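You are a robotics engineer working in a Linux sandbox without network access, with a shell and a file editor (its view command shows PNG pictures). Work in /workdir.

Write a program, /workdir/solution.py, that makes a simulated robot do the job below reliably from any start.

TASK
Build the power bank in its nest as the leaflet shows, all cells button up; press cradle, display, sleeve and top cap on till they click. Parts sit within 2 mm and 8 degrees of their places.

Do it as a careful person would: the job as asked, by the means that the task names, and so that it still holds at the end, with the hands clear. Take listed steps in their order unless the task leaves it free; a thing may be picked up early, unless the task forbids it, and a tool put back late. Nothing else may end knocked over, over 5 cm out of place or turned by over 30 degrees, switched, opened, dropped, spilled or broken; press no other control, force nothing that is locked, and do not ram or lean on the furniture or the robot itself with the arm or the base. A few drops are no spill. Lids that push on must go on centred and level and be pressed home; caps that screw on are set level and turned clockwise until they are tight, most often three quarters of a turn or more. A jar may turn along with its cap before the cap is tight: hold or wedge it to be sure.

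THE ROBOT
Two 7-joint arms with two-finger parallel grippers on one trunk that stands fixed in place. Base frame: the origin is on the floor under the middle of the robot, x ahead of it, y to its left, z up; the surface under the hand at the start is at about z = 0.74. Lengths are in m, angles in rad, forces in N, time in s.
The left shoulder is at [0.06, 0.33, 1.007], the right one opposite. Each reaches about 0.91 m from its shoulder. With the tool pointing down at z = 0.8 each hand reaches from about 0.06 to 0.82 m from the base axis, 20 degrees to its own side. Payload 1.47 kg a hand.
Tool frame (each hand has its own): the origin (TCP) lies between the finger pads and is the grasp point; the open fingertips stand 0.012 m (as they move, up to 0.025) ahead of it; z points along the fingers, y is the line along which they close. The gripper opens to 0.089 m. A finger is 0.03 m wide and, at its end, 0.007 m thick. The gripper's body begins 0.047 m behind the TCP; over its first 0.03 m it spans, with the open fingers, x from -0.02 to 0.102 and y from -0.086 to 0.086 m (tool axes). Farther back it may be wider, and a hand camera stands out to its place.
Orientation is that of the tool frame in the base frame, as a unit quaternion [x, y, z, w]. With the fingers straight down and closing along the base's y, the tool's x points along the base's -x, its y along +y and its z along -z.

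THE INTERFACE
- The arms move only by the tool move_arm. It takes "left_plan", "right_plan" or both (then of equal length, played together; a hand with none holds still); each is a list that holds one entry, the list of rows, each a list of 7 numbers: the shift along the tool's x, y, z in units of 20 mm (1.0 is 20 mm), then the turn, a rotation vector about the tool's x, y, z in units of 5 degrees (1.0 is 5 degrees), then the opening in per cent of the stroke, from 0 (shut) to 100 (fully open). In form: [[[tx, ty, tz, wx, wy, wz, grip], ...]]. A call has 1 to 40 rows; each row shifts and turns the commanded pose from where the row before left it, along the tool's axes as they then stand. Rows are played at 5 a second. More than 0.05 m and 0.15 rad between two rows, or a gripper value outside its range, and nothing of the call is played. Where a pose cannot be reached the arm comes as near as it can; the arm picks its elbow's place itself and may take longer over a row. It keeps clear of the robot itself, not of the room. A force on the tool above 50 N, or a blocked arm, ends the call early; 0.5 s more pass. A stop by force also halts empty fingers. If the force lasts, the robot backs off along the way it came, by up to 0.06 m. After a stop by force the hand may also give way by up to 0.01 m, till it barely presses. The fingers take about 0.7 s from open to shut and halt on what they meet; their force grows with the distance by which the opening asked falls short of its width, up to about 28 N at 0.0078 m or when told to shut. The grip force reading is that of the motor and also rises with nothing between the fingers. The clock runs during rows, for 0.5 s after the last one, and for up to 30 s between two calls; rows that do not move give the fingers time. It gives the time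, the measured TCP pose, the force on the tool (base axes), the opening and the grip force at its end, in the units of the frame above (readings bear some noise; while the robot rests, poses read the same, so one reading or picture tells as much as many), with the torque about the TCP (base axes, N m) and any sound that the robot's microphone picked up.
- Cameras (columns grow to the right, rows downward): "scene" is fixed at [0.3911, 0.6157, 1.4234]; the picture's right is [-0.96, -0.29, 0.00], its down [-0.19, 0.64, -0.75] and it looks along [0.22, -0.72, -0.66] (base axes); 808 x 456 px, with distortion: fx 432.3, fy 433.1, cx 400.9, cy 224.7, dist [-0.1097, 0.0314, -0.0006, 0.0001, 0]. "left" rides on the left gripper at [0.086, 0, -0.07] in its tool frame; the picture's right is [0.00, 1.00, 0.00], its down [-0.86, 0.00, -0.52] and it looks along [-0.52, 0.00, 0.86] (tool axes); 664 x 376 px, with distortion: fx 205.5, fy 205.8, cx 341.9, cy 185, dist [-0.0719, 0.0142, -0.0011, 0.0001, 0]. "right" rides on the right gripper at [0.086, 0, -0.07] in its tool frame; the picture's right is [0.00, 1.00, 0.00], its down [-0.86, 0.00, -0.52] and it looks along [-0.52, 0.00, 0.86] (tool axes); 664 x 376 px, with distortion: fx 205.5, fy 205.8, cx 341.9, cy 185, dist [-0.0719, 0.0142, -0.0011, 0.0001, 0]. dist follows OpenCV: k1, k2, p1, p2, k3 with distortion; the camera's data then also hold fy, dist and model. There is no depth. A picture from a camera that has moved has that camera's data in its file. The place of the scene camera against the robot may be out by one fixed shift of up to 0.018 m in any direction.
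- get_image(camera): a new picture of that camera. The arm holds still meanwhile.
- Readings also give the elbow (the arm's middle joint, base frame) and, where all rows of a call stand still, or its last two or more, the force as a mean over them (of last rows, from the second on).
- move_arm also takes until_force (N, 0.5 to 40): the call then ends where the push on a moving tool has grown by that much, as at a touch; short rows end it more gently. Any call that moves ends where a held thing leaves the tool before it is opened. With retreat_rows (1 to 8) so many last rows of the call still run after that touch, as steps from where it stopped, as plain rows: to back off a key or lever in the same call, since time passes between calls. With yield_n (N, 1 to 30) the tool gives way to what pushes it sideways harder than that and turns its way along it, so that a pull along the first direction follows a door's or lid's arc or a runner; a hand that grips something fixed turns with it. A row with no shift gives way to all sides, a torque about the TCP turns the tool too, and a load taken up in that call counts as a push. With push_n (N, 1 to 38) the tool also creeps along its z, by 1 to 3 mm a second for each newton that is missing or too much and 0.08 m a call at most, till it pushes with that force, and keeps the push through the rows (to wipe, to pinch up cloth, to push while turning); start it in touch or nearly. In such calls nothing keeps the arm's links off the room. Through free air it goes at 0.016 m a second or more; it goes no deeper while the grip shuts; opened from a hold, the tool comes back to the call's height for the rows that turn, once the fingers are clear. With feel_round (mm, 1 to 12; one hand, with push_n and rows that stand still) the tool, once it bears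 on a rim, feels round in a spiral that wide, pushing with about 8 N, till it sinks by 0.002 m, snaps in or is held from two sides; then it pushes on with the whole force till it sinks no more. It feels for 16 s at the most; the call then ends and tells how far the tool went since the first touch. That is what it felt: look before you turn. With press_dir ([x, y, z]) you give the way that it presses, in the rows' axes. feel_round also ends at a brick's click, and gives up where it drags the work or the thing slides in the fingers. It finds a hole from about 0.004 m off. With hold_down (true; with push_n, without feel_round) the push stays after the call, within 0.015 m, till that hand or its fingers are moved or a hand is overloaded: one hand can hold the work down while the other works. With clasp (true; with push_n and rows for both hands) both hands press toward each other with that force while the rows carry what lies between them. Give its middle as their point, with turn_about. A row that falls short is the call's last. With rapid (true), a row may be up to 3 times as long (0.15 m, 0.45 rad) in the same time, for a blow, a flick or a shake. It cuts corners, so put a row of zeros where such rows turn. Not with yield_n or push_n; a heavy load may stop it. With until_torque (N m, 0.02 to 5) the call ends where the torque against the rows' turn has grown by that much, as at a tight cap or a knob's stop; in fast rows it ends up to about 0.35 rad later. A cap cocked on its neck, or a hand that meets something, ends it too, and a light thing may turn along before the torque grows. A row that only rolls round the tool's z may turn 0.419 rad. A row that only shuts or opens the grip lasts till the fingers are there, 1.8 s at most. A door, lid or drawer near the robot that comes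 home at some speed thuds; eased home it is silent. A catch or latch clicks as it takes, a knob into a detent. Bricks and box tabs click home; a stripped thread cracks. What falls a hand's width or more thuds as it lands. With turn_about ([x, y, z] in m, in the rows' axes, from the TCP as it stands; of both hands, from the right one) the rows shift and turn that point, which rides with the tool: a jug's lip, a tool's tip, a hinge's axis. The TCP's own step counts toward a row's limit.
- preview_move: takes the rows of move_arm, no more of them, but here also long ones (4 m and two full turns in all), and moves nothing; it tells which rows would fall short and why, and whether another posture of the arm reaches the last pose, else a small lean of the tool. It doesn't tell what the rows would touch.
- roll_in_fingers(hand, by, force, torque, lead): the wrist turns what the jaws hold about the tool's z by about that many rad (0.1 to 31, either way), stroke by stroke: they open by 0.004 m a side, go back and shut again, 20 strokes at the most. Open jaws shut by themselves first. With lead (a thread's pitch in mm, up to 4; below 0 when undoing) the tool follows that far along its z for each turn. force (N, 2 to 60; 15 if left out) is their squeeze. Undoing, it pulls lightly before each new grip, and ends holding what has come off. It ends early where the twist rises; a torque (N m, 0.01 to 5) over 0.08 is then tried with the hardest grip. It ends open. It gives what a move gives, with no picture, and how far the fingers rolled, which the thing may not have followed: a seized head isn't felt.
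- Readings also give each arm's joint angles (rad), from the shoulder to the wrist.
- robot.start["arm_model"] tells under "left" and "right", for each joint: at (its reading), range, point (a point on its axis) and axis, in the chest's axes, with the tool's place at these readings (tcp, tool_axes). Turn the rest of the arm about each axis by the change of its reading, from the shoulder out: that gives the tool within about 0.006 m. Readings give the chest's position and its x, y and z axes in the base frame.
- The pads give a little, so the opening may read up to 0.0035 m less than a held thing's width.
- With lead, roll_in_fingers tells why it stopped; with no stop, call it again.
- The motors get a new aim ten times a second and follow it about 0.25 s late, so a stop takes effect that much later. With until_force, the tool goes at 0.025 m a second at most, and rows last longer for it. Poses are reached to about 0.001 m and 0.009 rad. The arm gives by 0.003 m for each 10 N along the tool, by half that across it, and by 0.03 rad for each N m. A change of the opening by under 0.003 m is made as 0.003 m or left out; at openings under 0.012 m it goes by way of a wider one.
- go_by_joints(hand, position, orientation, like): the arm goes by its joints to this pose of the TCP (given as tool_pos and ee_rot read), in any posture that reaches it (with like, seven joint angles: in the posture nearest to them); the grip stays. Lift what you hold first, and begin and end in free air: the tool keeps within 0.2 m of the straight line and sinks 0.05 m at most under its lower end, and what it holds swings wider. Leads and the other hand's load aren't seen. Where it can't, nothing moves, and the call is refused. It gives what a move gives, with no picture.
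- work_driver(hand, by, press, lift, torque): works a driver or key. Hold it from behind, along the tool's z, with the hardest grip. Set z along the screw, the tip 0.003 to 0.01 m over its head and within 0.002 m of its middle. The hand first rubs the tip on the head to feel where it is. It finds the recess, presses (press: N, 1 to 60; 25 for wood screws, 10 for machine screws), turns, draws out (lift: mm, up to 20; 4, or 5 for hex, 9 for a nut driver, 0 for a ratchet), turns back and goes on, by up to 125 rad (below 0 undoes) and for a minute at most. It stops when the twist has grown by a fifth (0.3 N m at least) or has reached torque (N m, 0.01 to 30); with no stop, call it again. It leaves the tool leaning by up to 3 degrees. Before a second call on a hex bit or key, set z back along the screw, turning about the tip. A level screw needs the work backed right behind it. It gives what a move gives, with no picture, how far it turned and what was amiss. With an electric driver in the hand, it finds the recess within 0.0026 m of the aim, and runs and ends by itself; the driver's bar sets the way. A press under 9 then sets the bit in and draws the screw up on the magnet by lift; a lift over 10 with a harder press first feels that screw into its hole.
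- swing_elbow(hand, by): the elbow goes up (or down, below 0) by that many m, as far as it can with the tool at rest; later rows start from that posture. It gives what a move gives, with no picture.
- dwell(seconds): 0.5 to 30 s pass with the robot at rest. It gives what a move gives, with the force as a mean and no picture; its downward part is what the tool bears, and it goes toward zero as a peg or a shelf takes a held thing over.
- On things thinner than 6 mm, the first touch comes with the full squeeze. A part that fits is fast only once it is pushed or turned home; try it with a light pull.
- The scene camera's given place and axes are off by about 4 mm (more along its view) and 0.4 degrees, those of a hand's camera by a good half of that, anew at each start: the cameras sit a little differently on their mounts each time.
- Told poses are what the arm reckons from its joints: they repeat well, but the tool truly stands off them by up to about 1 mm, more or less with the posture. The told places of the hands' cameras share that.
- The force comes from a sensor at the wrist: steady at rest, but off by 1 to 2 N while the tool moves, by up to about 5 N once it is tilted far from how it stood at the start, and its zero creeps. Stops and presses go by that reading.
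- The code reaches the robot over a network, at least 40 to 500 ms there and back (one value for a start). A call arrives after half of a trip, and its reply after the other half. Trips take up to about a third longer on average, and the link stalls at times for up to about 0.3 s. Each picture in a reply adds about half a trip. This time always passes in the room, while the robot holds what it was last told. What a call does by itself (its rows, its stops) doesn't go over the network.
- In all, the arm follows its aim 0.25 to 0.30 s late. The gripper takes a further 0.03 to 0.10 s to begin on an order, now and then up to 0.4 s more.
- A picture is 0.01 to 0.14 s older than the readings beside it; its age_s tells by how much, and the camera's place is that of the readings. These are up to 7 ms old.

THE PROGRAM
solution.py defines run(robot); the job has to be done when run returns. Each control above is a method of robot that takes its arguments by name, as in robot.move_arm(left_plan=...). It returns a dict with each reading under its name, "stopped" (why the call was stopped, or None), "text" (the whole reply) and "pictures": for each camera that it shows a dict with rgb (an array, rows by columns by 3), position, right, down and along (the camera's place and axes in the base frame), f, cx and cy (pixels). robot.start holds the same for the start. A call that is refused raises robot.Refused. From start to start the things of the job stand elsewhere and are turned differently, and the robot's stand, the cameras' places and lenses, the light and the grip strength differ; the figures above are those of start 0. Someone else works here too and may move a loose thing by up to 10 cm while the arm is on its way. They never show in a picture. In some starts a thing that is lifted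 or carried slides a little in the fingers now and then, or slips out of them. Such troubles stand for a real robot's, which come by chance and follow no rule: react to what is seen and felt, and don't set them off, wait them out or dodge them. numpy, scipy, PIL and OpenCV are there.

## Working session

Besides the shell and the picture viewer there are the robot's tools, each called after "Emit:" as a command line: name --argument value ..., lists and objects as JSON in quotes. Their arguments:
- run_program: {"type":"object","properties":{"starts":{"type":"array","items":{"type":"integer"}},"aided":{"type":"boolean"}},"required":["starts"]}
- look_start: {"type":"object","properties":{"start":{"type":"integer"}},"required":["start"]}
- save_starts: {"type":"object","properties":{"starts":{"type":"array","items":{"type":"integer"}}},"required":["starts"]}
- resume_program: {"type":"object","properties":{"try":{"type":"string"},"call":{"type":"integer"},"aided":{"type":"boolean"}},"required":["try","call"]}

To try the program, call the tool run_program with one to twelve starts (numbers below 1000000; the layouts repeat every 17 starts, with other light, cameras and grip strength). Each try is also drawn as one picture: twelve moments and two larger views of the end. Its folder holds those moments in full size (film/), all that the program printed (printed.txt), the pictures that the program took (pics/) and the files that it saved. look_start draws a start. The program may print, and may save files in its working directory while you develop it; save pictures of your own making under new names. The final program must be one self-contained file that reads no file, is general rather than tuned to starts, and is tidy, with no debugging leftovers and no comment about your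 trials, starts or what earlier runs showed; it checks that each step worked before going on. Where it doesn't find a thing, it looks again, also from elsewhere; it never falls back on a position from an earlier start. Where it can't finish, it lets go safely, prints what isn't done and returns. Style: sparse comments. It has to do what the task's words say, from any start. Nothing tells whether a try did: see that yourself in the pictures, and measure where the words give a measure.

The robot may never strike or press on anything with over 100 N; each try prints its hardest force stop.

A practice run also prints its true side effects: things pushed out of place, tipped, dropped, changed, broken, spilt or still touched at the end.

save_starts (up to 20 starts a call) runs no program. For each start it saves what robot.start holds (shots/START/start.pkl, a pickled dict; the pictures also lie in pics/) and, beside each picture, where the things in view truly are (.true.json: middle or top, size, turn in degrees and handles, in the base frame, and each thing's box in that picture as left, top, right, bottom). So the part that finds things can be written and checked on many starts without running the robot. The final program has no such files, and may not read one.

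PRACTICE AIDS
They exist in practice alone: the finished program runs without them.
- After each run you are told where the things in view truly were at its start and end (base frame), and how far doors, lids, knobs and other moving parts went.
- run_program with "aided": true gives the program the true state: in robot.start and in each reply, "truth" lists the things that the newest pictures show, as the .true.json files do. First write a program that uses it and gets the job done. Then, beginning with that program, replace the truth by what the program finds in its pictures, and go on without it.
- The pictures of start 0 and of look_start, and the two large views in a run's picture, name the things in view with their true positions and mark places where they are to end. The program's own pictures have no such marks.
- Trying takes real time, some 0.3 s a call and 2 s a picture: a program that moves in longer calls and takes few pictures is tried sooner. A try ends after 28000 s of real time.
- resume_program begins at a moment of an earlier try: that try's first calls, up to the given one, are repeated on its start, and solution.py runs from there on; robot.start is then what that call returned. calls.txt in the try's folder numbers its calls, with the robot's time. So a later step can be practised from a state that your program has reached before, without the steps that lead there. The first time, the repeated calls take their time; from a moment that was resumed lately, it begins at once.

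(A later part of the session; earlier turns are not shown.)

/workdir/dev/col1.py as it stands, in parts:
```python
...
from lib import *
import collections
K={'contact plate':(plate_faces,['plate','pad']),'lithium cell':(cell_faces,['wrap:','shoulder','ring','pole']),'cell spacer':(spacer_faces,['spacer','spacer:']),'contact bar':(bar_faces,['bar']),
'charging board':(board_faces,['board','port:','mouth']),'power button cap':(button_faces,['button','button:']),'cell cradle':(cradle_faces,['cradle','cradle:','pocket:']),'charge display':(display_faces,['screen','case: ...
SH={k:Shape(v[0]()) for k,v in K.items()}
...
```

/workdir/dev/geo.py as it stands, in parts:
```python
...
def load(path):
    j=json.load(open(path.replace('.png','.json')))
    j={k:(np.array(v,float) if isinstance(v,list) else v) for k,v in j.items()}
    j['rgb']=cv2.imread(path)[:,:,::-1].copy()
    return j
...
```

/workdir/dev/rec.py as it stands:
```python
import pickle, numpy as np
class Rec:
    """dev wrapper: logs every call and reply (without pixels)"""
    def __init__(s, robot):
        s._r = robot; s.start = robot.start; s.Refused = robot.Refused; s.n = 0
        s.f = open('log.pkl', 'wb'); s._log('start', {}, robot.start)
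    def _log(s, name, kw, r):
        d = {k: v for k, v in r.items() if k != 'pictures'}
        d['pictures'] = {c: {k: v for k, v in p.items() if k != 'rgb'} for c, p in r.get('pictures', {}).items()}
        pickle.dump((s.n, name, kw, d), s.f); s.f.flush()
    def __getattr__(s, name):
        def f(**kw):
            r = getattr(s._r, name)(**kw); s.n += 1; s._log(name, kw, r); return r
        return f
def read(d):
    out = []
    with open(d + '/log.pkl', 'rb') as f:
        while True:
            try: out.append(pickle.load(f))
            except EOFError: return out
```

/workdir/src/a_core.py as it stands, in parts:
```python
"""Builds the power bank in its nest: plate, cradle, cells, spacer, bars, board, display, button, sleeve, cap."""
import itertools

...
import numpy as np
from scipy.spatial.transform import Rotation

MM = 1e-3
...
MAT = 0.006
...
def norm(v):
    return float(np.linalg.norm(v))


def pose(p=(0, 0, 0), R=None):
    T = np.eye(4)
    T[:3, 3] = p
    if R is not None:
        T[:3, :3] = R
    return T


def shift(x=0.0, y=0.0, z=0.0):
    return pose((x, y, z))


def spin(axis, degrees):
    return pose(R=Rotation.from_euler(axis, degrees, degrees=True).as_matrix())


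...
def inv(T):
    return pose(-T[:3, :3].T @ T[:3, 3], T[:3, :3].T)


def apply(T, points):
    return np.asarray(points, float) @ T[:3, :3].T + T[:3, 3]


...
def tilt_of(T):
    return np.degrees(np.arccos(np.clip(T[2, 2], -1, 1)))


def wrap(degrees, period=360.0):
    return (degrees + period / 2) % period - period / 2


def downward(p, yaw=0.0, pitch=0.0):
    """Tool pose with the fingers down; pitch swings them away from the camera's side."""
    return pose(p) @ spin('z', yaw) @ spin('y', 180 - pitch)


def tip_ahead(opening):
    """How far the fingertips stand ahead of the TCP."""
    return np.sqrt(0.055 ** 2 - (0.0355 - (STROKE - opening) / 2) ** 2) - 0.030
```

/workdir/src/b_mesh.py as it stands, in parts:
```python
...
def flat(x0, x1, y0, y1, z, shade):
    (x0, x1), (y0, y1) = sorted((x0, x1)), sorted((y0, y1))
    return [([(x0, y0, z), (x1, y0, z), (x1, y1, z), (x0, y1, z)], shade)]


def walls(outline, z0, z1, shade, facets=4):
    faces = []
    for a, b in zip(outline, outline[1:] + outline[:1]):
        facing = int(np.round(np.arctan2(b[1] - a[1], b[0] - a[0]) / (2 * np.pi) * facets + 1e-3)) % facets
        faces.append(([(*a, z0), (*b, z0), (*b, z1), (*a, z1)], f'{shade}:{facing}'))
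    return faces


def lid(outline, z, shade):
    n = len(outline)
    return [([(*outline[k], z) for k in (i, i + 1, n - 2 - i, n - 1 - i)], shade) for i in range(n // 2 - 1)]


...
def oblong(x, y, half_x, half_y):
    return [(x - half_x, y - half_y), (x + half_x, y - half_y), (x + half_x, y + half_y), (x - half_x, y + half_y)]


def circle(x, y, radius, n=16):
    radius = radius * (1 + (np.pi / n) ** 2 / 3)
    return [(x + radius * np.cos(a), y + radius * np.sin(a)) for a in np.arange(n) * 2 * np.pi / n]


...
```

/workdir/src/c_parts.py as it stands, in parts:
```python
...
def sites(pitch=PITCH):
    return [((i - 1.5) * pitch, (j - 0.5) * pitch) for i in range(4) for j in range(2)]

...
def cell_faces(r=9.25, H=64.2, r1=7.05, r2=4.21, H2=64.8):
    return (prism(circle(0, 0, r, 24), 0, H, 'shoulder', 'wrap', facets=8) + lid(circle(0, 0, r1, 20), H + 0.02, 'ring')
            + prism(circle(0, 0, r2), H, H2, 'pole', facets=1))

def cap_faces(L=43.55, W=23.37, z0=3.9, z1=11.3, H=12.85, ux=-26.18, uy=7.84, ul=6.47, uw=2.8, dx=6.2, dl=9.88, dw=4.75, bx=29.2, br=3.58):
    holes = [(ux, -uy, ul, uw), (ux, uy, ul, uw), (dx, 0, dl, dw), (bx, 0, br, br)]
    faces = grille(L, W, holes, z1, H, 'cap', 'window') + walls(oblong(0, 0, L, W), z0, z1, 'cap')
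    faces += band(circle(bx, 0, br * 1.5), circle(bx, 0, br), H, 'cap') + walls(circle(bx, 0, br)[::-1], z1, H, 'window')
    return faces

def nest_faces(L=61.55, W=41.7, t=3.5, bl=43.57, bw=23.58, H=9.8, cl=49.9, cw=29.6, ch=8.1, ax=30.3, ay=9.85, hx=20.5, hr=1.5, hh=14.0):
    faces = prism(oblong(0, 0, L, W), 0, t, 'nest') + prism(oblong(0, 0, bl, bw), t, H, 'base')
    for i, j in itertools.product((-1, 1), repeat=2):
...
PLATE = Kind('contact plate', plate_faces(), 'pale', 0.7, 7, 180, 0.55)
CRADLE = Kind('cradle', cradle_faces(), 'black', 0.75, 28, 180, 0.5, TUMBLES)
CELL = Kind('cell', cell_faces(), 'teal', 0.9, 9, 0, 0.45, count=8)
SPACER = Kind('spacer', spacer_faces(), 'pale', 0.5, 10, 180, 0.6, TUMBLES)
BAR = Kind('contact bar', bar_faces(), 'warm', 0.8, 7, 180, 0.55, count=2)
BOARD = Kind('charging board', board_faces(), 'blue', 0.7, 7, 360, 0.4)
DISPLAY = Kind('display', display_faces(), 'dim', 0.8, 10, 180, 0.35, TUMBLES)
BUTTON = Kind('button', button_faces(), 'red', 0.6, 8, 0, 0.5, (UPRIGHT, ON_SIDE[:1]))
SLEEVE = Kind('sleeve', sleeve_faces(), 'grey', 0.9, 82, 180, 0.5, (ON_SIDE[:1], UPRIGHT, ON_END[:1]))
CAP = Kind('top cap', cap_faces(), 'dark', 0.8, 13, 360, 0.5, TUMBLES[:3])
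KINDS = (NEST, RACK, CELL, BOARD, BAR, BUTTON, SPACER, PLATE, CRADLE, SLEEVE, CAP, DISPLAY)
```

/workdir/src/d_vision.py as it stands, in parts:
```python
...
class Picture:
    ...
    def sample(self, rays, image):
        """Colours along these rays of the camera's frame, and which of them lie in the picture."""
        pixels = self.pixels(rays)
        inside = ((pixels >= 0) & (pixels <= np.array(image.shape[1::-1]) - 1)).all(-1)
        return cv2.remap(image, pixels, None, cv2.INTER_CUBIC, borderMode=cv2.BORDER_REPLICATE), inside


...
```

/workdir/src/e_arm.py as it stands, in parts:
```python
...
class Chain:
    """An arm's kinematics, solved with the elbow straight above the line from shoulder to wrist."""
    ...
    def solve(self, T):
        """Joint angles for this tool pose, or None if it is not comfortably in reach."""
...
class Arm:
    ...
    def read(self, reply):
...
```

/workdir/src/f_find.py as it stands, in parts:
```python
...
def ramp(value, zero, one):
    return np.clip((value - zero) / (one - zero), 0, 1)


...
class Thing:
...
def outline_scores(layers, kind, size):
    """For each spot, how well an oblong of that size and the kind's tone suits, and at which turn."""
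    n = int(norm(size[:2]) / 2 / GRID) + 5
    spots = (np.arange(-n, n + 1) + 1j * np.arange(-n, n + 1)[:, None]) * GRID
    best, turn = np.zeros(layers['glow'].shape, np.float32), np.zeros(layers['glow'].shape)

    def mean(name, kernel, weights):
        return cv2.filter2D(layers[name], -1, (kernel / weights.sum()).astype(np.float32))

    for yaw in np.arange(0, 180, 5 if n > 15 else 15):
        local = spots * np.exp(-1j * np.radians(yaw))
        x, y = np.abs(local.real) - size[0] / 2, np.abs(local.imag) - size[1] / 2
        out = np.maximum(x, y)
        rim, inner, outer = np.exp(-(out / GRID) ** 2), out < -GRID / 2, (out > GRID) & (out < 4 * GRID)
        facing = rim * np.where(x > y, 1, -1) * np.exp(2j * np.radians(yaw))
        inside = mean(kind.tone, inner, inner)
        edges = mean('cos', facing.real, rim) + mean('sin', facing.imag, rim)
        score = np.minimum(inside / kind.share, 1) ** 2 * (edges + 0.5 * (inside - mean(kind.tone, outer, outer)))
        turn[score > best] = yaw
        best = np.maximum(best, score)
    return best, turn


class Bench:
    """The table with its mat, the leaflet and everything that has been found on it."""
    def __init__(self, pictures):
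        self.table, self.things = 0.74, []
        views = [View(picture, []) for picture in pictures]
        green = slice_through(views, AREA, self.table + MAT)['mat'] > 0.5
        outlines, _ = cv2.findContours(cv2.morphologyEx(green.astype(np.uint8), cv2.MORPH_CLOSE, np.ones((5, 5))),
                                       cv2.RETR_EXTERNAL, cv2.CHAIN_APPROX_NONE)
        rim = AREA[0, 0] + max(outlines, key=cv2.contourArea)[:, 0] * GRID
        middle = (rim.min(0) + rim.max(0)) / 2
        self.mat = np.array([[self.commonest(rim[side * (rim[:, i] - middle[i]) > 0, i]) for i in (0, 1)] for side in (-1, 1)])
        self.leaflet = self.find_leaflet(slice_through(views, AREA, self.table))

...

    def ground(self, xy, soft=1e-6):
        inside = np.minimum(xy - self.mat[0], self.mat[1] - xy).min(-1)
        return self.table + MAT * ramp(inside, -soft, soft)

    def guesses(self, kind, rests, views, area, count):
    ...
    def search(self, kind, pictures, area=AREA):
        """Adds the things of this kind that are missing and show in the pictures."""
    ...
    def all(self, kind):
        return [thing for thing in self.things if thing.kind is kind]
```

View /tmp/a.png

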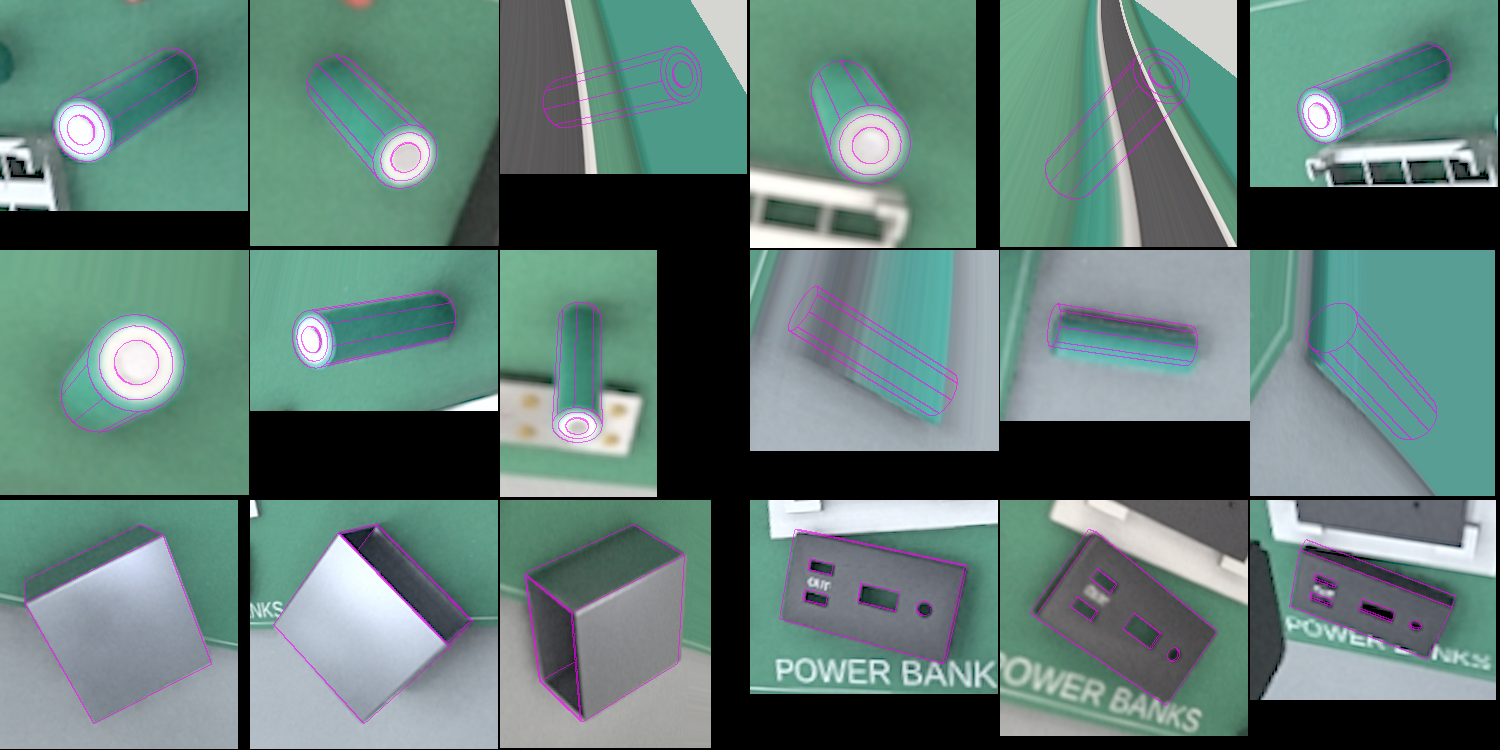

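```bash
cd /workdir && python3 - <<'E'
s=open('src/c_parts.py').read()
s=s.replace("'shoulder', 'wrap', facets=8)","'shoulder', 'wrap', facets=1)")
s=s.replace("""walls(circle(bx, 0, br)[::-1], z1, H, 'window')
""","""walls(circle(bx, 0, br)[::-1], z1, H, 'window')
    faces += flat(ux - 6.5, ux + 6.5, -2.2, 2.2, H + 0.02, 'print')
    for i, hole in enumerate(holes):
        faces += lid(oblong(*hole), z1, f'view{i}')
""")
s=s.replace("'dark', 0.8, 13, 360, 0.5","'dark', 0.8, 13, 360, 0.45")
open('src/c_parts.py','w').write(s)
s=open('src/f_find.py').read()
s=s.replace("""    def mean(name, kernel, weights):
        return cv2.filter2D(layers[name], -1, (kernel / weights.sum()).astype(np.float32))
""","""    padded = [fft.next_fast_len(side + 2 * n, True) for side in best.shape]
    spectra = {name: fft.rfft2(layers[name], padded) for name in (kind.tone, 'cos', 'sin')}

    def mean(name, kernel, weights):
        product = spectra[name] * fft.rfft2((kernel / weights.sum()).astype(np.float32), padded)
        return fft.irfft2(product, padded)[n:n + best.shape[0], n:n + best.shape[1]]
""").replace("np.zeros(layers['glow'].shape)\n\n    padded","np.zeros(layers['glow'].shape)\n    padded")
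open('src/f_find.py','w').write(s)
s=open('src/a_core.py').read()
s=s.replace("from scipy.spatial","from scipy import fft\nfrom scipy.optimize import least_squares\nfrom scipy.spatial")
open('src/a_core.py','w').write(s)
s=open('src/d_vision.py').read()
s=s.replace("inside = ((pixels >= 0) & (pixels <= np.array(image.shape[1::-1]) - 1)).all(-1)","inside = cv2.remap(np.ones(image.shape[:2], np.uint8), pixels, None, cv2.INTER_NEAREST) > 0")
open('src/d_vision.py','w').write(s)
E
(python3 dev/det.py 0 1 2 3 4 5 6 7 > /tmp/d1.txt 2>&1 &); python3 dev/det.py 8 9 10 11 12 13 14 15 16 > /tmp/d2.txt;  cat /tmp/d1.txt /tmp/d2.txt
```

```text
== start 0 26s nest [ 0.62  -0.036  0.745] mat [-0.128 -0.338  0.168  0.338] leaf [ 0.176 -0.128] 0.0 MISSING []
   nest:*139/80 rack:*89/75 cell:*86/64,*84/68,*86/70,*87/61,*81/66,*76/71,*70/68,*57/71 board:*128/54 bar:*132/79,*130/77 button:*101/67 spacer:128/40,*93/79 plate:*132/75 cradle:*111/72 sleeve:*93/69 cap:*122/63 display:*63/67,60/43,56/36,55/43,52/42
   OFF display [0.626, 0.318, 0.745] [-1.3 -0.4 -2.2] 1.3 0.1
== start 1 26s nest [0.571 0.015 0.745] mat [-0.127 -0.339  0.169  0.337] leaf [ 0.193 -0.001] 0.0 MISSING []
   nest:*126/83 rack:*87/74 cell:*85/67,*85/68,*82/72,*82/76,*82/68,*77/70,*81/70,*63/62 board:*130/56 bar:*50/81,*36/83 button:*98/67 spacer:129/39,*89/78 plate:*134/76 cradle:*113/76 sleeve:*121/73 cap:118/0,*115/66 display:*72/60,58/51,56/41,55/43,54/44
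   OFF cell [0.73, -0.246, 0.778] [ 2.9  0.4 -0.5] 0 4.6
   OFF charging board [0.6, 0.27, 0.76] [ 0.9  0.6 -2.5] 0.6 0.6
== start 2 26s nest [0.57  0.016 0.746] mat [-0.128 -0.34   0.168  0.338] leaf [ 0.198 -0.004] 0.0 MISSING []
   nest:*130/82 rack:*85/72 cell:*87/68,*88/71,*84/66,*84/74,*86/68,*83/74,*79/77,*85/61 board:*127/47 bar:*135/80,*134/81 button:*97/72 spacer:130/44,*91/75 plate:*134/74 cradle:*95/68 sleeve:*94/72 cap:*116/72 display:*85/52,52/31,51/61,51/62,51/64
== start 3 27s nest [ 0.57  -0.035  0.745] mat [-0.128 -0.339  0.168  0.337] leaf [0.194 0.009] 0.0 MISSING []
   nest:*130/82 rack:*90/77 cell:*87/69,*89/65,*84/70,*87/64,*82/69,*82/64,*77/71,89/40,90/38,90/36,*88/46 board:*125/60 bar:*130/84,*81/83 button:*98/74 spacer:131/43,*91/80 plate:*131/75 cradle:*115/78 sleeve:*90/76 cap:*123/55 display:*83/60
   OFF sleeve [0.45, -0.187, 0.769] [-1.1 -1.4 -2.1] -0.7 -1.3
== start 4 24s nest [ 0.62  -0.084  0.745] mat [-0.128 -0.338  0.168  0.338] leaf [0.174 0.128] 0.0 MISSING []
   nest:*140/82 rack:*87/73 cell:*89/66,*87/66,*82/71,*80/62,*88/66,*72/58,*65/68,*69/65 board:*122/54 bar:*135/73,*132/74 button:*98/74 spacer:123/46,*100/72 plate:*131/73 cradle:*103/77 sleeve:*110/70 cap:118/0,*102/73 display:*93/53,68/27,57/43,57/41
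== start 5 25s nest [0.57  0.015 0.745] mat [-0.128 -0.339  0.168  0.337] leaf [ 0.194 -0.001] 0.0 MISSING []
   nest:*123/81 rack:*87/78 cell:*88/70,*86/68,*86/71,*84/71,*85/64,*84/75,*80/78,*62/73 board:*125/56 bar:*137/79,*137/81 button:*100/77 spacer:129/40,*94/76 plate:*134/76 cradle:*98/69 sleeve:*90/77 cap:*125/65 display:*94/44,57/57,53/61,50/35,50/32
   OFF display [0.724, 0.284, 0.751] [-0.1 -0.1 -1.1] 1.0 6.6
== start 6 25s nest [0.57  0.065 0.745] mat [-0.128 -0.339  0.168  0.339] leaf [ 0.188 -0.043] -0.5 MISSING []
   nest:*136/79 rack:*86/74 cell:*84/66,*86/69,*86/74,*83/66,*83/70,*81/74,*81/64,*78/67 board:*125/57 bar:*132/82,*127/78 button:*101/73 spacer:128/41,*84/77 plate:*128/75 cradle:*93/71 sleeve:*83/75 cap:*128/66 display:*111/52
== start 7 26s nest [0.57  0.067 0.744] mat [-0.128 -0.341  0.168  0.337] leaf [ 0.194 -0.001] 0.0 MISSING []
   nest:*130/82 rack:*82/67 cell:*86/62,*87/62,*86/70,*83/64,*84/66,*80/66,*80/74,*80/61 board:*125/56 bar:*137/76,*137/80 button:*73/67,72/53 spacer:129/45,*88/72 plate:*132/76 cradle:*113/63 sleeve:*81/69 cap:*116/65,100/0 display:*65/60,58/53,55/35,53/49,53/51
   OFF cell [0.682, 0.147, 0.778] [-0.8  2.5 -1.1] 0 1.2
   OFF cell [0.608, -0.038, 0.778] [-0.8  2.5 -2.1] 0 1.2
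   OFF cell [0.619, -0.009, 0.778] [-0.8  0.7 -3.2] 0 1.3
   OFF spacer [0.613, 0.215, 0.756] [-0.1  2.2 -1.2] 0.0 0.6
   OFF charging board [0.6, 0.32, 0.76] [ 0.1  2.2 -1.3] 0.2 0.3
   OFF button [0.617, 0.107, 0.751] [-0.2  2.5 -1.5] 0 0.2
   OFF cradle [0.696, 0.073, 0.76] [-0.4  1.9 -2. ] 0.1 0.5
== start 8 27s nest [ 0.62  -0.033  0.747] mat [-0.128 -0.339  0.168  0.337] leaf [0.174 0.123] 0.0 MISSING []
   nest:*126/75 rack:*77/73 cell:*84/62,*89/66,*87/65,*86/65,*83/67,*76/65,*66/74,44/38,*48/76 board:*121/51 bar:*134/74,*126/68 button:*92/72 spacer:128/42,*97/72 plate:*128/73 cradle:*113/65 sleeve:*88/72 cap:*115/60 display:*92/58,61/47
   OFF cell [0.709, -0.096, 0.778] [-0.1  2.6  0.2] 0 0.3
   OFF spacer [0.738, 0.039, 0.756] [-0.7  2.6 -0.1] -0.2 0.5
   OFF button [0.646, -0.103, 0.751] [-0.2  2.5 -0.6] 0 0.2
== start 9 24s nest [ 0.57  -0.035  0.745] mat [-0.126 -0.337  0.168  0.337] leaf [ 0.194 -0.039] -1.0 MISSING []
   nest:*132/84 rack:*85/78 cell:*86/69,*81/75,*81/74,*81/77,*85/67,*76/72,*74/80,*71/73 board:*129/53 bar:*137/83,*136/84 button:*95/77 spacer:130/45,*95/80 plate:*135/76 cradle:*97/78,91/68 sleeve:*123/79 cap:*123/72,120/0 display:*80/58,63/42,59/69,59/56,58/54
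== start 10 26s nest [0.57  0.014 0.744] mat [-0.128 -0.338  0.168  0.338] leaf [0.194 0.002] 0.0 MISSING []
   nest:*136/84 rack:*84/74 cell:*92/63,*83/69,*83/67,*81/72,*79/69,*66/85,*56/76,*57/73 board:*129/52 bar:*135/84,*22/82 button:*96/72 spacer:129/39,*91/79 plate:*134/75 cradle:*98/75,95/71 sleeve:*94/70 cap:*118/64,103/0 display:*75/58,58/41,51/43,49/49,49/69
   OFF charging board [0.6, 0.27, 0.76] [-0.4 -0.4 -2.6] -0.1 0.3
== start 11 27s nest [ 0.571 -0.035  0.746] mat [-0.129 -0.339  0.169  0.337] leaf [ 0.193 -0.005] -0.5 MISSING []
   nest:*133/80 rack:*87/69 cell:*89/68,*82/72,*88/72,*82/69,*82/69,*81/72,*82/62,*69/71 board:*128/51 bar:*138/80,*102/78 button:*86/71 spacer:129/41,*98/76 plate:*132/70 cradle:*94/73,91/64 sleeve:*87/77 cap:*124/67 display:*108/56
== start 12 24s nest [0.57  0.015 0.745] mat [-0.128 -0.339  0.168  0.339] leaf [0.194 0.001] 0.0 MISSING []
   nest:*130/82 rack:*90/78 cell:*85/66,*82/73,*84/69,*81/70,*82/66,*89/49,*76/73,*78/68 board:*126/50 bar:*138/83,*135/81 button:*96/76 spacer:127/40,*93/77 plate:*134/75 cradle:*90/67,80/66 sleeve:*65/72 cap:*118/68,107/0 display:*103/59,70/16
   OFF cell [0.762, -0.024, 0.77] [1.7 0.7 2.4] 0 102.2
== start 13 24s nest [ 0.62  -0.084  0.746] mat [-0.128 -0.338  0.168  0.336] leaf [0.196 0.   ] 0.0 MISSING []
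   nest:*140/82 rack:*86/79 cell:*92/70,*85/67,*82/76,*83/68,*87/63,*79/72,*77/67,*64/75 board:*122/54 bar:*136/81,*133/82 button:*99/69 spacer:126/43,*100/81 plate:*127/79 cradle:*112/75 sleeve:*84/66 cap:*120/64 display:*104/49,65/68,60/44
   OFF cell [0.643, -0.392, 0.778] [-0.9  0.1 -2.4] 0 0.3
   OFF display [0.727, 0.233, 0.751] [-0.1  5.  -3.4] 0.7 0.1
   OFF sleeve [0.457, -0.186, 0.767] [-3.4  2.5 -5.7] 89.5 2.2
== start 14 31s nest [ 0.571 -0.035  0.746] mat [-0.127 -0.337  0.167  0.339] leaf [0.193 0.001] 0.0 MISSING []
   nest:*114/79 rack:*88/74 cell:*86/68,*83/68,*90/69,*82/75,*75/60,*65/65,*55/69,56/36,54/44,49/39,*50/71 board:*125/50 bar:*136/79,*136/80 button:*92/72 spacer:131/42,*67/77,61/46,60/50 plate:*135/75 cradle:*86/67,76/67 sleeve:*89/65 cap:*120/60 display:*79/52,56/40,55/69,54/55,54/16
== start 15 26s nest [0.569 0.065 0.744] mat [-0.127 -0.339  0.169  0.337] leaf [ 0.195 -0.001] 0.0 MISSING []
   nest:*127/81 rack:*85/76 cell:*79/74,*82/66,*82/73,*81/75,*81/76,*83/70,*80/75,*76/72 board:*128/54 bar:*137/79,*95/79 button:*99/66 spacer:128/43,*93/79 plate:*135/75 cradle:*86/74,84/66 sleeve:*87/69 cap:*111/67,108/0 display:*106/38,60/21,52/46,50/55,49/42
== start 16 26s nest [0.62  0.065 0.744] mat [-0.128 -0.337  0.168  0.337] leaf [0.2   0.001] 0.0 MISSING []
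   nest:*126/79 rack:*88/77 cell:*84/58,*82/63,*84/71,*84/68,*79/69,*82/54,*78/72,*72/74 board:*124/55 bar:*137/82,*136/84 button:*99/63 spacer:126/44,*92/73 plate:*127/79 cradle:*111/64 sleeve:*95/68 cap:119/0,*117/53,75/50 display:*80/60,64/42,62/56,56/70,54/40
   OFF cell [0.615, -0.009, 0.778] [-0.6  0.8 -2.6] 0 0.7
```

```bash
cd /workdir && cat > src/g_plan.py <<'E'


# ---------------------------------------------------------------- choosing grasps

PITCHES = (0, 10, 20, 30, 45, 60, 90, 120, 135, 150, 180)
ALL_ROUND = [spin('z', yaw) for yaw in range(0, 180, 15)]

# Where the jaws may close along y (mm): frame, half length, lowest and highest z, width, depth of a good bite.
PINCHES = {
    PLATE: [(np.eye(4), 39, -1.5, 1.8, 38.4, 3.3)],
    CRADLE: [(np.eye(4), 41, 0, 28, 42.3, 12)],
    CELL: [(frame, 0, 0, 64.2, 18.4, 12) for frame in ALL_ROUND],
    SPACER: [(np.eye(4), 41, 0, 10, 42.3, 7.5)],
    BAR: [(np.eye(4), 7, 1, 7.5, 2.1, 4.8)],
    BOARD: [(np.eye(4), 38, -2.5, 1.7, 36.8, 4.2)],
    DISPLAY: [(np.eye(4), 12, 0, 10, 14, 6), (spin('z', 90), 7, 0, 10, 24, 6)],
    BUTTON: [(frame, 0, 0, 10, 8.7, 6) for frame in ALL_ROUND],
    SLEEVE: [(np.eye(4), 43, 0, 82, 46.8, 20)] + [(shift(x * MM) @ spin('z', 90), 22, 0, 82, 1.2, 9) for x in (-43.2, 43.2)],
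    CAP: [(np.eye(4), 43, 4, 13, 46.7, 7)],
}


@functools.cache
def holds(kind):
    """Ways to hold a kind: tool poses in its frame, jaw widths, and costs that favour a deep, central bite."""
    found = []
    for frame, half, low, high, width, depth in PINCHES[kind]:
        x, z = (a.ravel() for a in np.meshgrid(np.arange(-half, half + 0.1), np.arange(high, low - 0.2, -0.1)))
        wanted = ((np.abs(x) < 14.5) & (z > high - depth)).sum()
        for pitch in {wrap(sign * p) for p in PITCHES for sign in (-1, 1)}:
            turn = downward((0, 0, 0), 0, pitch)
            across, along = x * turn[0, 0] + z * turn[2, 0], x * turn[0, 2] + z * turn[2, 2]
            for middle in high * turn[2, 0] + np.arange(-100, 101, 4):
                under = np.flatnonzero(np.abs(across - middle) < (14.5 if half else 12.5))
                under = under[np.argsort(along[under])]
                for bite in (1, 0.7, 0.45):
                    touched = under[:int(bite * wanted)]
                    if len(touched) == int(bite * wanted):
                        cost = (8 * (1 - bite) ** 2 + (x[touched].mean() / 12) ** 2 + 30 * bool(frame[0, 3])
                                + ((across[touched].mean() - middle) / 12) ** 2 + 0.2 * (width > 2 * half > 0))
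                        tool = frame @ turn @ shift(middle * MM, 0, along[touched[-1]] * MM - tip_ahead(width * MM))
                        found += [(tool @ flip, width * MM, cost) for flip in (np.eye(4), np.diag([-1, -1, 1, 1]))]
    return [np.array(column) for column in zip(*found)]


def gripper_boxes(opening):
    """Lowest and highest corners of boxes round the gripper, in the tool's frame."""
    y, tip = opening / 2 / MM, tip_ahead(opening) / MM
    jaw = [(16, y, y + 7, -38, 0), (8, y + 7, y + 14.2, -48, -7.8), (16, y + 2, y + 19, -55, -38),
           (16, y + 2, y + 31, -75, -43), (16, 13, y + 42, -80, -52)]
    boxes = [((-x, min(s * y0, s * y1), tip + z0), (x, max(s * y0, s * y1), tip + z1))
             for x, y0, y1, z0, z1 in jaw for s in (-1, 1)]
    boxes += [((-22, -50, -77), (22, 50, -47)), ((-62, -50, -290), (68, 50, -75)), ((68, -22, -110), (118, 22, -58))]
    return np.array(boxes) * MM


def gripper_corners(tool, opening):
    return apply(tool, gripper_boxes(opening)[:, list(itertools.product((0, 1), repeat=3)), range(3)].reshape(-1, 3))


def clearance(tool, opening, points):
    boxes = gripper_boxes(opening)
    points = apply(inv(tool), points)
    points = points[((points > boxes.min((0, 1)) - 0.02) & (points < boxes.max((0, 1)) + 0.02)).all(1)][:, None]
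    outside = np.maximum(boxes[:, 0] - points, points - boxes[:, 1]).clip(0)
    return np.sqrt(np.einsum('ijk,ijk->ij', outside, outside).min(initial=0.02 ** 2))


@functools.cache
def dots(kind):
    """Points spread over a kind's faces."""
    points = []
    for a, b, c, d in kind.shape.quads:
        u, v = (np.linspace(0, 1, int(norm(side) / (1.5 * MM)) + 2) for side in (b - a, d - a))
        u, v = u[:, None, None], v[:, None]
        points.append(((1 - v) * (a + u * (b - a)) + v * (d + u * (c - d))).reshape(-1, 3))
    points = np.concatenate(points)
    points = points[np.argsort(-np.abs(points - kind.shape.middle).sum(1))]
    return points[np.unique(np.round(points / (3.5 * MM)), axis=0, return_index=True)[1]]


def raised(T, height):
    return shift(z=height) @ T


def backed_off(tool, opening, kind, T):
    """The tool drawn back along its fingers until they are over the thing at T."""
    tips = gripper_corners(tool, opening)[:16, 2].min()
    return tool @ shift(z=(apply(T, kind.shape.corners)[:, 2].max() + 0.007 - tips) / tool[2, 2])


Grasp = collections.namedtuple('Grasp', 'cost arm hold width opening goal')


class Planner:
    def __init__(self, bench, arms, thing):
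        self.bench, self.arms, self.thing = bench, arms, thing
        board = np.array(list(itertools.product([0], np.arange(-0.225, 0.226, 0.005), np.arange(0, 0.3, 0.005))))
        self.points = np.concatenate([apply(other.T, dots(other.kind)) for other in bench.things if other is not thing]
                                     + [apply(bench.leaflet @ spin('y', 28), board)])

    def crowding(self, T, hold, opening, least):
        """Cost of the gripper's way to the thing at T; infinite if it comes nearer to anything than `least`."""
        kind, tool = self.thing.kind, T @ hold
        corners = gripper_corners(tool, opening)
        floor = (corners[:, 2] - self.bench.ground(corners[:, :2], margin=0.012)).min()
        if floor < 0.8 * MM or clearance(hold, opening, dots(kind)) < 1.2 * MM:
            return np.inf
        points = self.points[np.abs(self.points - tool[:3, 3] + 0.08 * tool[:3, 2]).max(1) < 0.22]
        away, room = backed_off(tool, opening, kind, T), np.inf
        for stage in (tool, (tool + away) / 2, away, raised(away, 0.025)):
            room = min(room, clearance(stage, opening, points))
            if room < least:
                return np.inf
        return 4 * ramp(room, 6 * least, 0) ** 2 + ramp(floor, 3 * MM, 0) ** 2

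    def strain(self, arm, T, hold):
        """Cost of the arm's posture at a hold, and high enough over it to carry the thing."""
        tool = T @ hold
        rise = self.bench.ceiling() - apply(T, self.thing.kind.shape.corners)[:, 2].min()
        across = -arm.side * (tool[1, 3] - 0.1 * tool[1, 2])
        joints = arm.chain.solve(raised(tool, max(rise, 0) + 0.01)) if across < 0.17 else None
        if joints is None or arm.chain.solve(tool) is None:
            return np.inf
        return 0.5 * (joints[6] / 2) ** 4 + 0.1 * joints[6] ** 2 + 0.3 * joints[4] ** 2 + ramp(across, -0.15, 0.15)

    def best(self, goals, drop=0.0):
        """The cheapest grasp that brings the thing to one of the goals, which all have the same side up."""
        T, best = self.thing.T, Grasp(np.inf, *[None] * 5)
        poses, widths, costs = holds(self.thing.kind)
        for place, scale in ((T, 22), (goals[0], 18)):
            lean = np.degrees(np.arccos(np.clip(-poses[:, :3, 2] @ place[2, :3], -1, 1)))
            costs = np.where((lean < 52) & (np.abs(poses[:, :3, 1] @ place[2, :3]) < 0.5), costs + (lean / scale) ** 2, np.inf)
        for i in np.argsort(costs)[:1500]:
            if costs[i] + 0.7 >= best.cost:
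                break
            hold, width = poses[i], widths[i]
            arms = [(self.strain(arm, T, hold) + costs[i], arm) for arm in self.arms]
            if min(cost for cost, _ in arms) >= best.cost:
                continue
            squeeze, opening = min((self.crowding(T, hold, width + gap, 1.5 * MM) + extra, width + gap)
                                   for gap, extra in ((0.011, 0), (0.005, 0.7)))
            for (cost, arm), goal in itertools.product(arms, goals):
                cost += squeeze
                cost += self.strain(arm, goal, hold) if cost < best.cost else 0
                cost += self.crowding(raised(goal, drop), hold, width + 0.004, 0.4 * MM) if cost < best.cost else 0
                if cost < best.cost:
                    best = Grasp(cost, arm, hold, width, opening, goal)
        return best if best.arm else None

    def free_places(self, rest):
        """Poses on bare parts of the mat that are easy to reach, with the given side up."""
        kind, (low, high) = self.thing.kind, self.bench.mat
        size = np.abs(rest[:3, :3]) @ kind.size
        radius = norm(size[:2]) / 2
        spots = np.array(list(itertools.product(*(np.arange(a + radius + 0.005, b - radius, 0.01) for a, b in zip(low, high)))))
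        room = cKDTree(np.concatenate([self.points] + self.bench.stands)[:, :2]).query(spots)[0] - radius
        worth = np.minimum(room, 0.04) - 0.1 * np.linalg.norm(spots - (0.52, self.thing.middle[1] / 2), axis=1)
        worth[(room < 0.01) | (spots[:, 0] > 0.69)] = -np.inf
        places = []
        while len(places) < 36 and worth.max() > -np.inf:
            spot = spots[worth.argmax()]
            worth[np.linalg.norm(spots - spot, axis=1) < 0.06] = -np.inf
            places += [shift(*spot, self.bench.table + MAT + size[2] / 2) @ spin('z', yaw) @ rest @ pose(-kind.shape.middle)
                       for yaw in range(0, 360, 30)]
        return places
E
python3 - <<'E'
s=open('/workdir/src/a_core.py').read()
s=s.replace("import itertools","import collections\nimport functools\nimport itertools").replace("from scipy.spatial.transform","from scipy.spatial import cKDTree\nfrom scipy.spatial.transform")
open('/workdir/src/a_core.py','w').write(s)
s=open('/workdir/src/f_find.py').read()
s=s.replace("""    def ground(self, xy, soft=1e-6):
        inside = np.minimum(xy - self.mat[0], self.mat[1] - xy).min(-1)
        return self.table + MAT * ramp(inside, -soft, soft)
""","""    def ground(self, xy, soft=1e-6, margin=0.0):
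        inside = np.minimum(xy - self.mat[0], self.mat[1] - xy).min(-1) + margin
        return self.table + MAT * ramp(inside, -soft, soft)

    def ceiling(self):
        \"\"\"The height above which the way is free.\"\"\"
        tops = [apply(thing.T, thing.kind.shape.corners)[:, 2].max() for thing in self.things]
        return max(tops + [self.table + MAT + CELL.size[2]]) + 0.02
""").replace("self.table, self.things = 0.74, []","self.table, self.things, self.stands = 0.74, [], []")
open('/workdir/src/f_find.py','w').write(s)
E
cat > dev/plan1.py <<'E'
import sys; sys.path.insert(0,'/workdir/dev')
from lib import *
KN={k.name:k for k in KINDS}
def bench(st):
    b=Bench.__new__(Bench); b.mat,b.leaflet,th=pickle.load(open('/workdir/dev/bench%d.pkl'%st,'rb')); b.things=[Thing(KN[n],T) for n,T in th]; b.table=b.things[0].T[2,3]-MAT; b.stands=[]
    if st in(0,4,8): b.leaflet=shift(*b.things[0].T[:2,3],.74)@shift(.194)
    return b
class A:
    def __init__(s,h): s.hand=h; s.side=1 if h=='left' else -1; s.chain=Chain(pickle.load(open('/workdir/shots/0/start.pkl','rb')),h)
arms=[A('left'),A('right')]
steps=[(PLATE,0,0,0,2.5),(CRADLE,0,0,1.8,0)]+[(CELL,x,y,3.2,15) for x,y in sites()]+[(SPACER,0,0,60.2,0),(BAR,0,10.25,68.2,0),(BAR,0,-10.25,68.2,0),(BOARD,0,0,76.7,0),(DISPLAY,6,0,78.4,0),(BUTTON,28.7,0,78.4,0),(SLEEVE,0,0,0,0),(CAP,0,0,78.1,0)]
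if __name__=='__main__':
  for st in map(int,sys.argv[1:]):
    b=bench(st); N=b.things[0].T; done=[]; out=[]; t0=time.time()
    for k,x,y,z,drop in steps:
        seat=N@shift(x*MM,y*MM,(z+9.8)*MM); goals=[seat@spin('z',a) for a in range(0,360,k.period or 45)]
        th=min([t for t in b.all(k) if t not in done],key=lambda t:norm(t.T[:3,3]-N[:3,3])+tilt_of(t.T))
        for rep in range(2):
            t1=time.time(); P=Planner(b,arms,th); g=P.best(goals,drop*MM); tag=''
            if not g: g=P.best(P.free_places(np.eye(4))); tag='STAGE'
            if not g: out.append(k.name+' NONE'); break
            out.append('%s%s:%s%.1f/%d(%.0fs)'%(tag,k.name.split()[-1],g.arm.hand[0],g.cost,180-tilt_of(th.T@g.hold),time.time()-t1)); th.T=g.goal
            if not tag: break
        th.T=seat; done.append(th)
    print(st,'%.0fs'%(time.time()-t0),' '.join(out))
E
python3 -m cProfile -s cumtime dev/plan1.py 0 | head -30 | cut -c1-700
```

```text
0 13s plate:l1.6/0(1s) cradle:l1.1/0(0s) cell:r0.4/0(1s) cell:r2.8/19(1s) cell:r1.8/10(0s) cell:r1.1/0(0s) cell:r0.6/0(0s) cell:r0.4/0(0s) cell:r0.5/0(0s) cell:r0.6/0(0s) spacer:l1.2/0(0s) bar:l2.0/0(1s) bar:l2.0/0(1s) board:l1.4/0(0s) display:l2.4/9(1s) button:l4.0/10(3s) STAGEsleeve:r44.5/44(3s) sleeve:l1.0/0(0s) cap:r1.4/0(0s)
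         8888932 function calls (8818805 primitive calls) in 13.487 seconds

   Ordered by: cumulative time

   ncalls  tottime  percall  cumtime  percall filename:lineno(function)
    518/1    0.005    0.000   13.496   13.496 {built-in method builtins.exec}
        1    0.002    0.002   13.496   13.496 plan1.py:1(<module>)
       20    0.053    0.003   12.683    0.634 g_plan.py:127(best)
     8623    0.057    0.000    7.201    0.001 g_plan.py:117(strain)
     8621    0.546    0.000    5.970    0.001 e_arm.py:29(solve)
     2061    0.329    0.000    3.240    0.002 g_plan.py:102(crowding)
93377/40829    0.022    0.000    2.278    0.000 {built-in method builtins.min}
     2661    0.005    0.000    2.261    0.001 g_plan.py:141(<genexpr>)
       10    0.916    0.092    2.172    0.217 g_plan.py:23(holds)
    20064    1.323    0.000    1.944    0.000 e_arm.py:20(forward)
     3580    0.983    0.000    1.932    0.001 g_plan.py:61(clearance)
    16370    0.458    0.000    1.840    0.000 a_core.py:61(rotvec)
       71    0.004    0.000    1.738    0.024 __init__.py:1(<module>)
   336463    1.444    0.000    1.444    0.000 {method 'reduce' of 'numpy.ufunc' objects}
     8623    0.153    0.000    1.053    0.000 f_find.py:148(ceiling)
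   190193    0.072    0.000    1.022    0.000 {method 'max' of 'numpy.ndarray' objects}
   190193    0.045    0.000    0.950    0.000 _methods.py:41(_amax)
   188553    0.806    0.000    0.839    0.000 a_core.py:57(apply)
   199721    0.243    0.000    0.672    0.000 a_core.py:33(pose)
    629/1    0.003    0.000    0.633    0.633 <frozen importlib._bootstrap>:1349(_find_and_load)
    627/1    0.002    0.000    0.633    0.633 <frozen importlib._bootstrap>:1304(_find_and_load_unlocked)
    600/1    0.002    0.000    0.633    0.633 <frozen importlib._bootstrap>:911(_load_unlocked)
    490/1    0.001    0.000    0.633    0.633 <frozen importlib._bootstrap_external>:1017(exec_module)
   1471/3    0.002    0.000    0.633    0.211 <frozen importlib._bootstrap>:480(_call_with_frames_removed)
```

```bash
cd /workdir && (python3 dev/plan1.py 1 2 3 4 5 6 7 8 > /tmp/d1.txt 2>&1 &); python3 dev/plan1.py 9 10 11 12 13 14 15 16 > /tmp/d2.txt 2>&1; sleep 8; cat /tmp/d1.txt /tmp/d2.txt | python3 -c "
import sys,re
for l in sys.stdin:
    print(' '.join(w for w in l.split() if not re.search(r':[lr][0-3]\.\d/',w)))"
```

```text
1 13s STAGEsleeve:r43.1/43(3s)
2 13s STAGEsleeve:r44.0/44(2s)
3 34s plate:l6.2/0(3s) cell:r13.8/45(1s) STAGEsleeve:r43.3/43(1s) cap:r16.9/19(19s)
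4 14s sleeve NONE
5 15s STAGEsleeve:r43.9/45(3s)
6 13s STAGEsleeve:l42.2/44(2s)
7 28s button:l4.3/9(22s) STAGEsleeve:r42.6/44(2s)
8 24s spacer:r6.2/20(0s) button:r4.9/0(17s) STAGEsleeve:r43.7/45(1s)
9 23s plate:r9.9/0(5s) STAGEsleeve:r43.1/45(2s)
10 26s plate:l4.1/0(2s) STAGEsleeve:l46.7/42(4s)
11 30s button:r5.3/0(22s) STAGEsleeve:l42.6/44(3s)
12 14s cell NONE STAGEsleeve:r44.8/44(3s)
13 9s spacer:r7.6/19(0s) button:r5.1/20(1s) STAGEsleeve:l44.1/42(3s)
14 25s spacer NONE sleeve NONE
15 16s STAGEsleeve:r43.2/44(2s)
16 15s STAGEsleeve:r42.5/44(1s)
```

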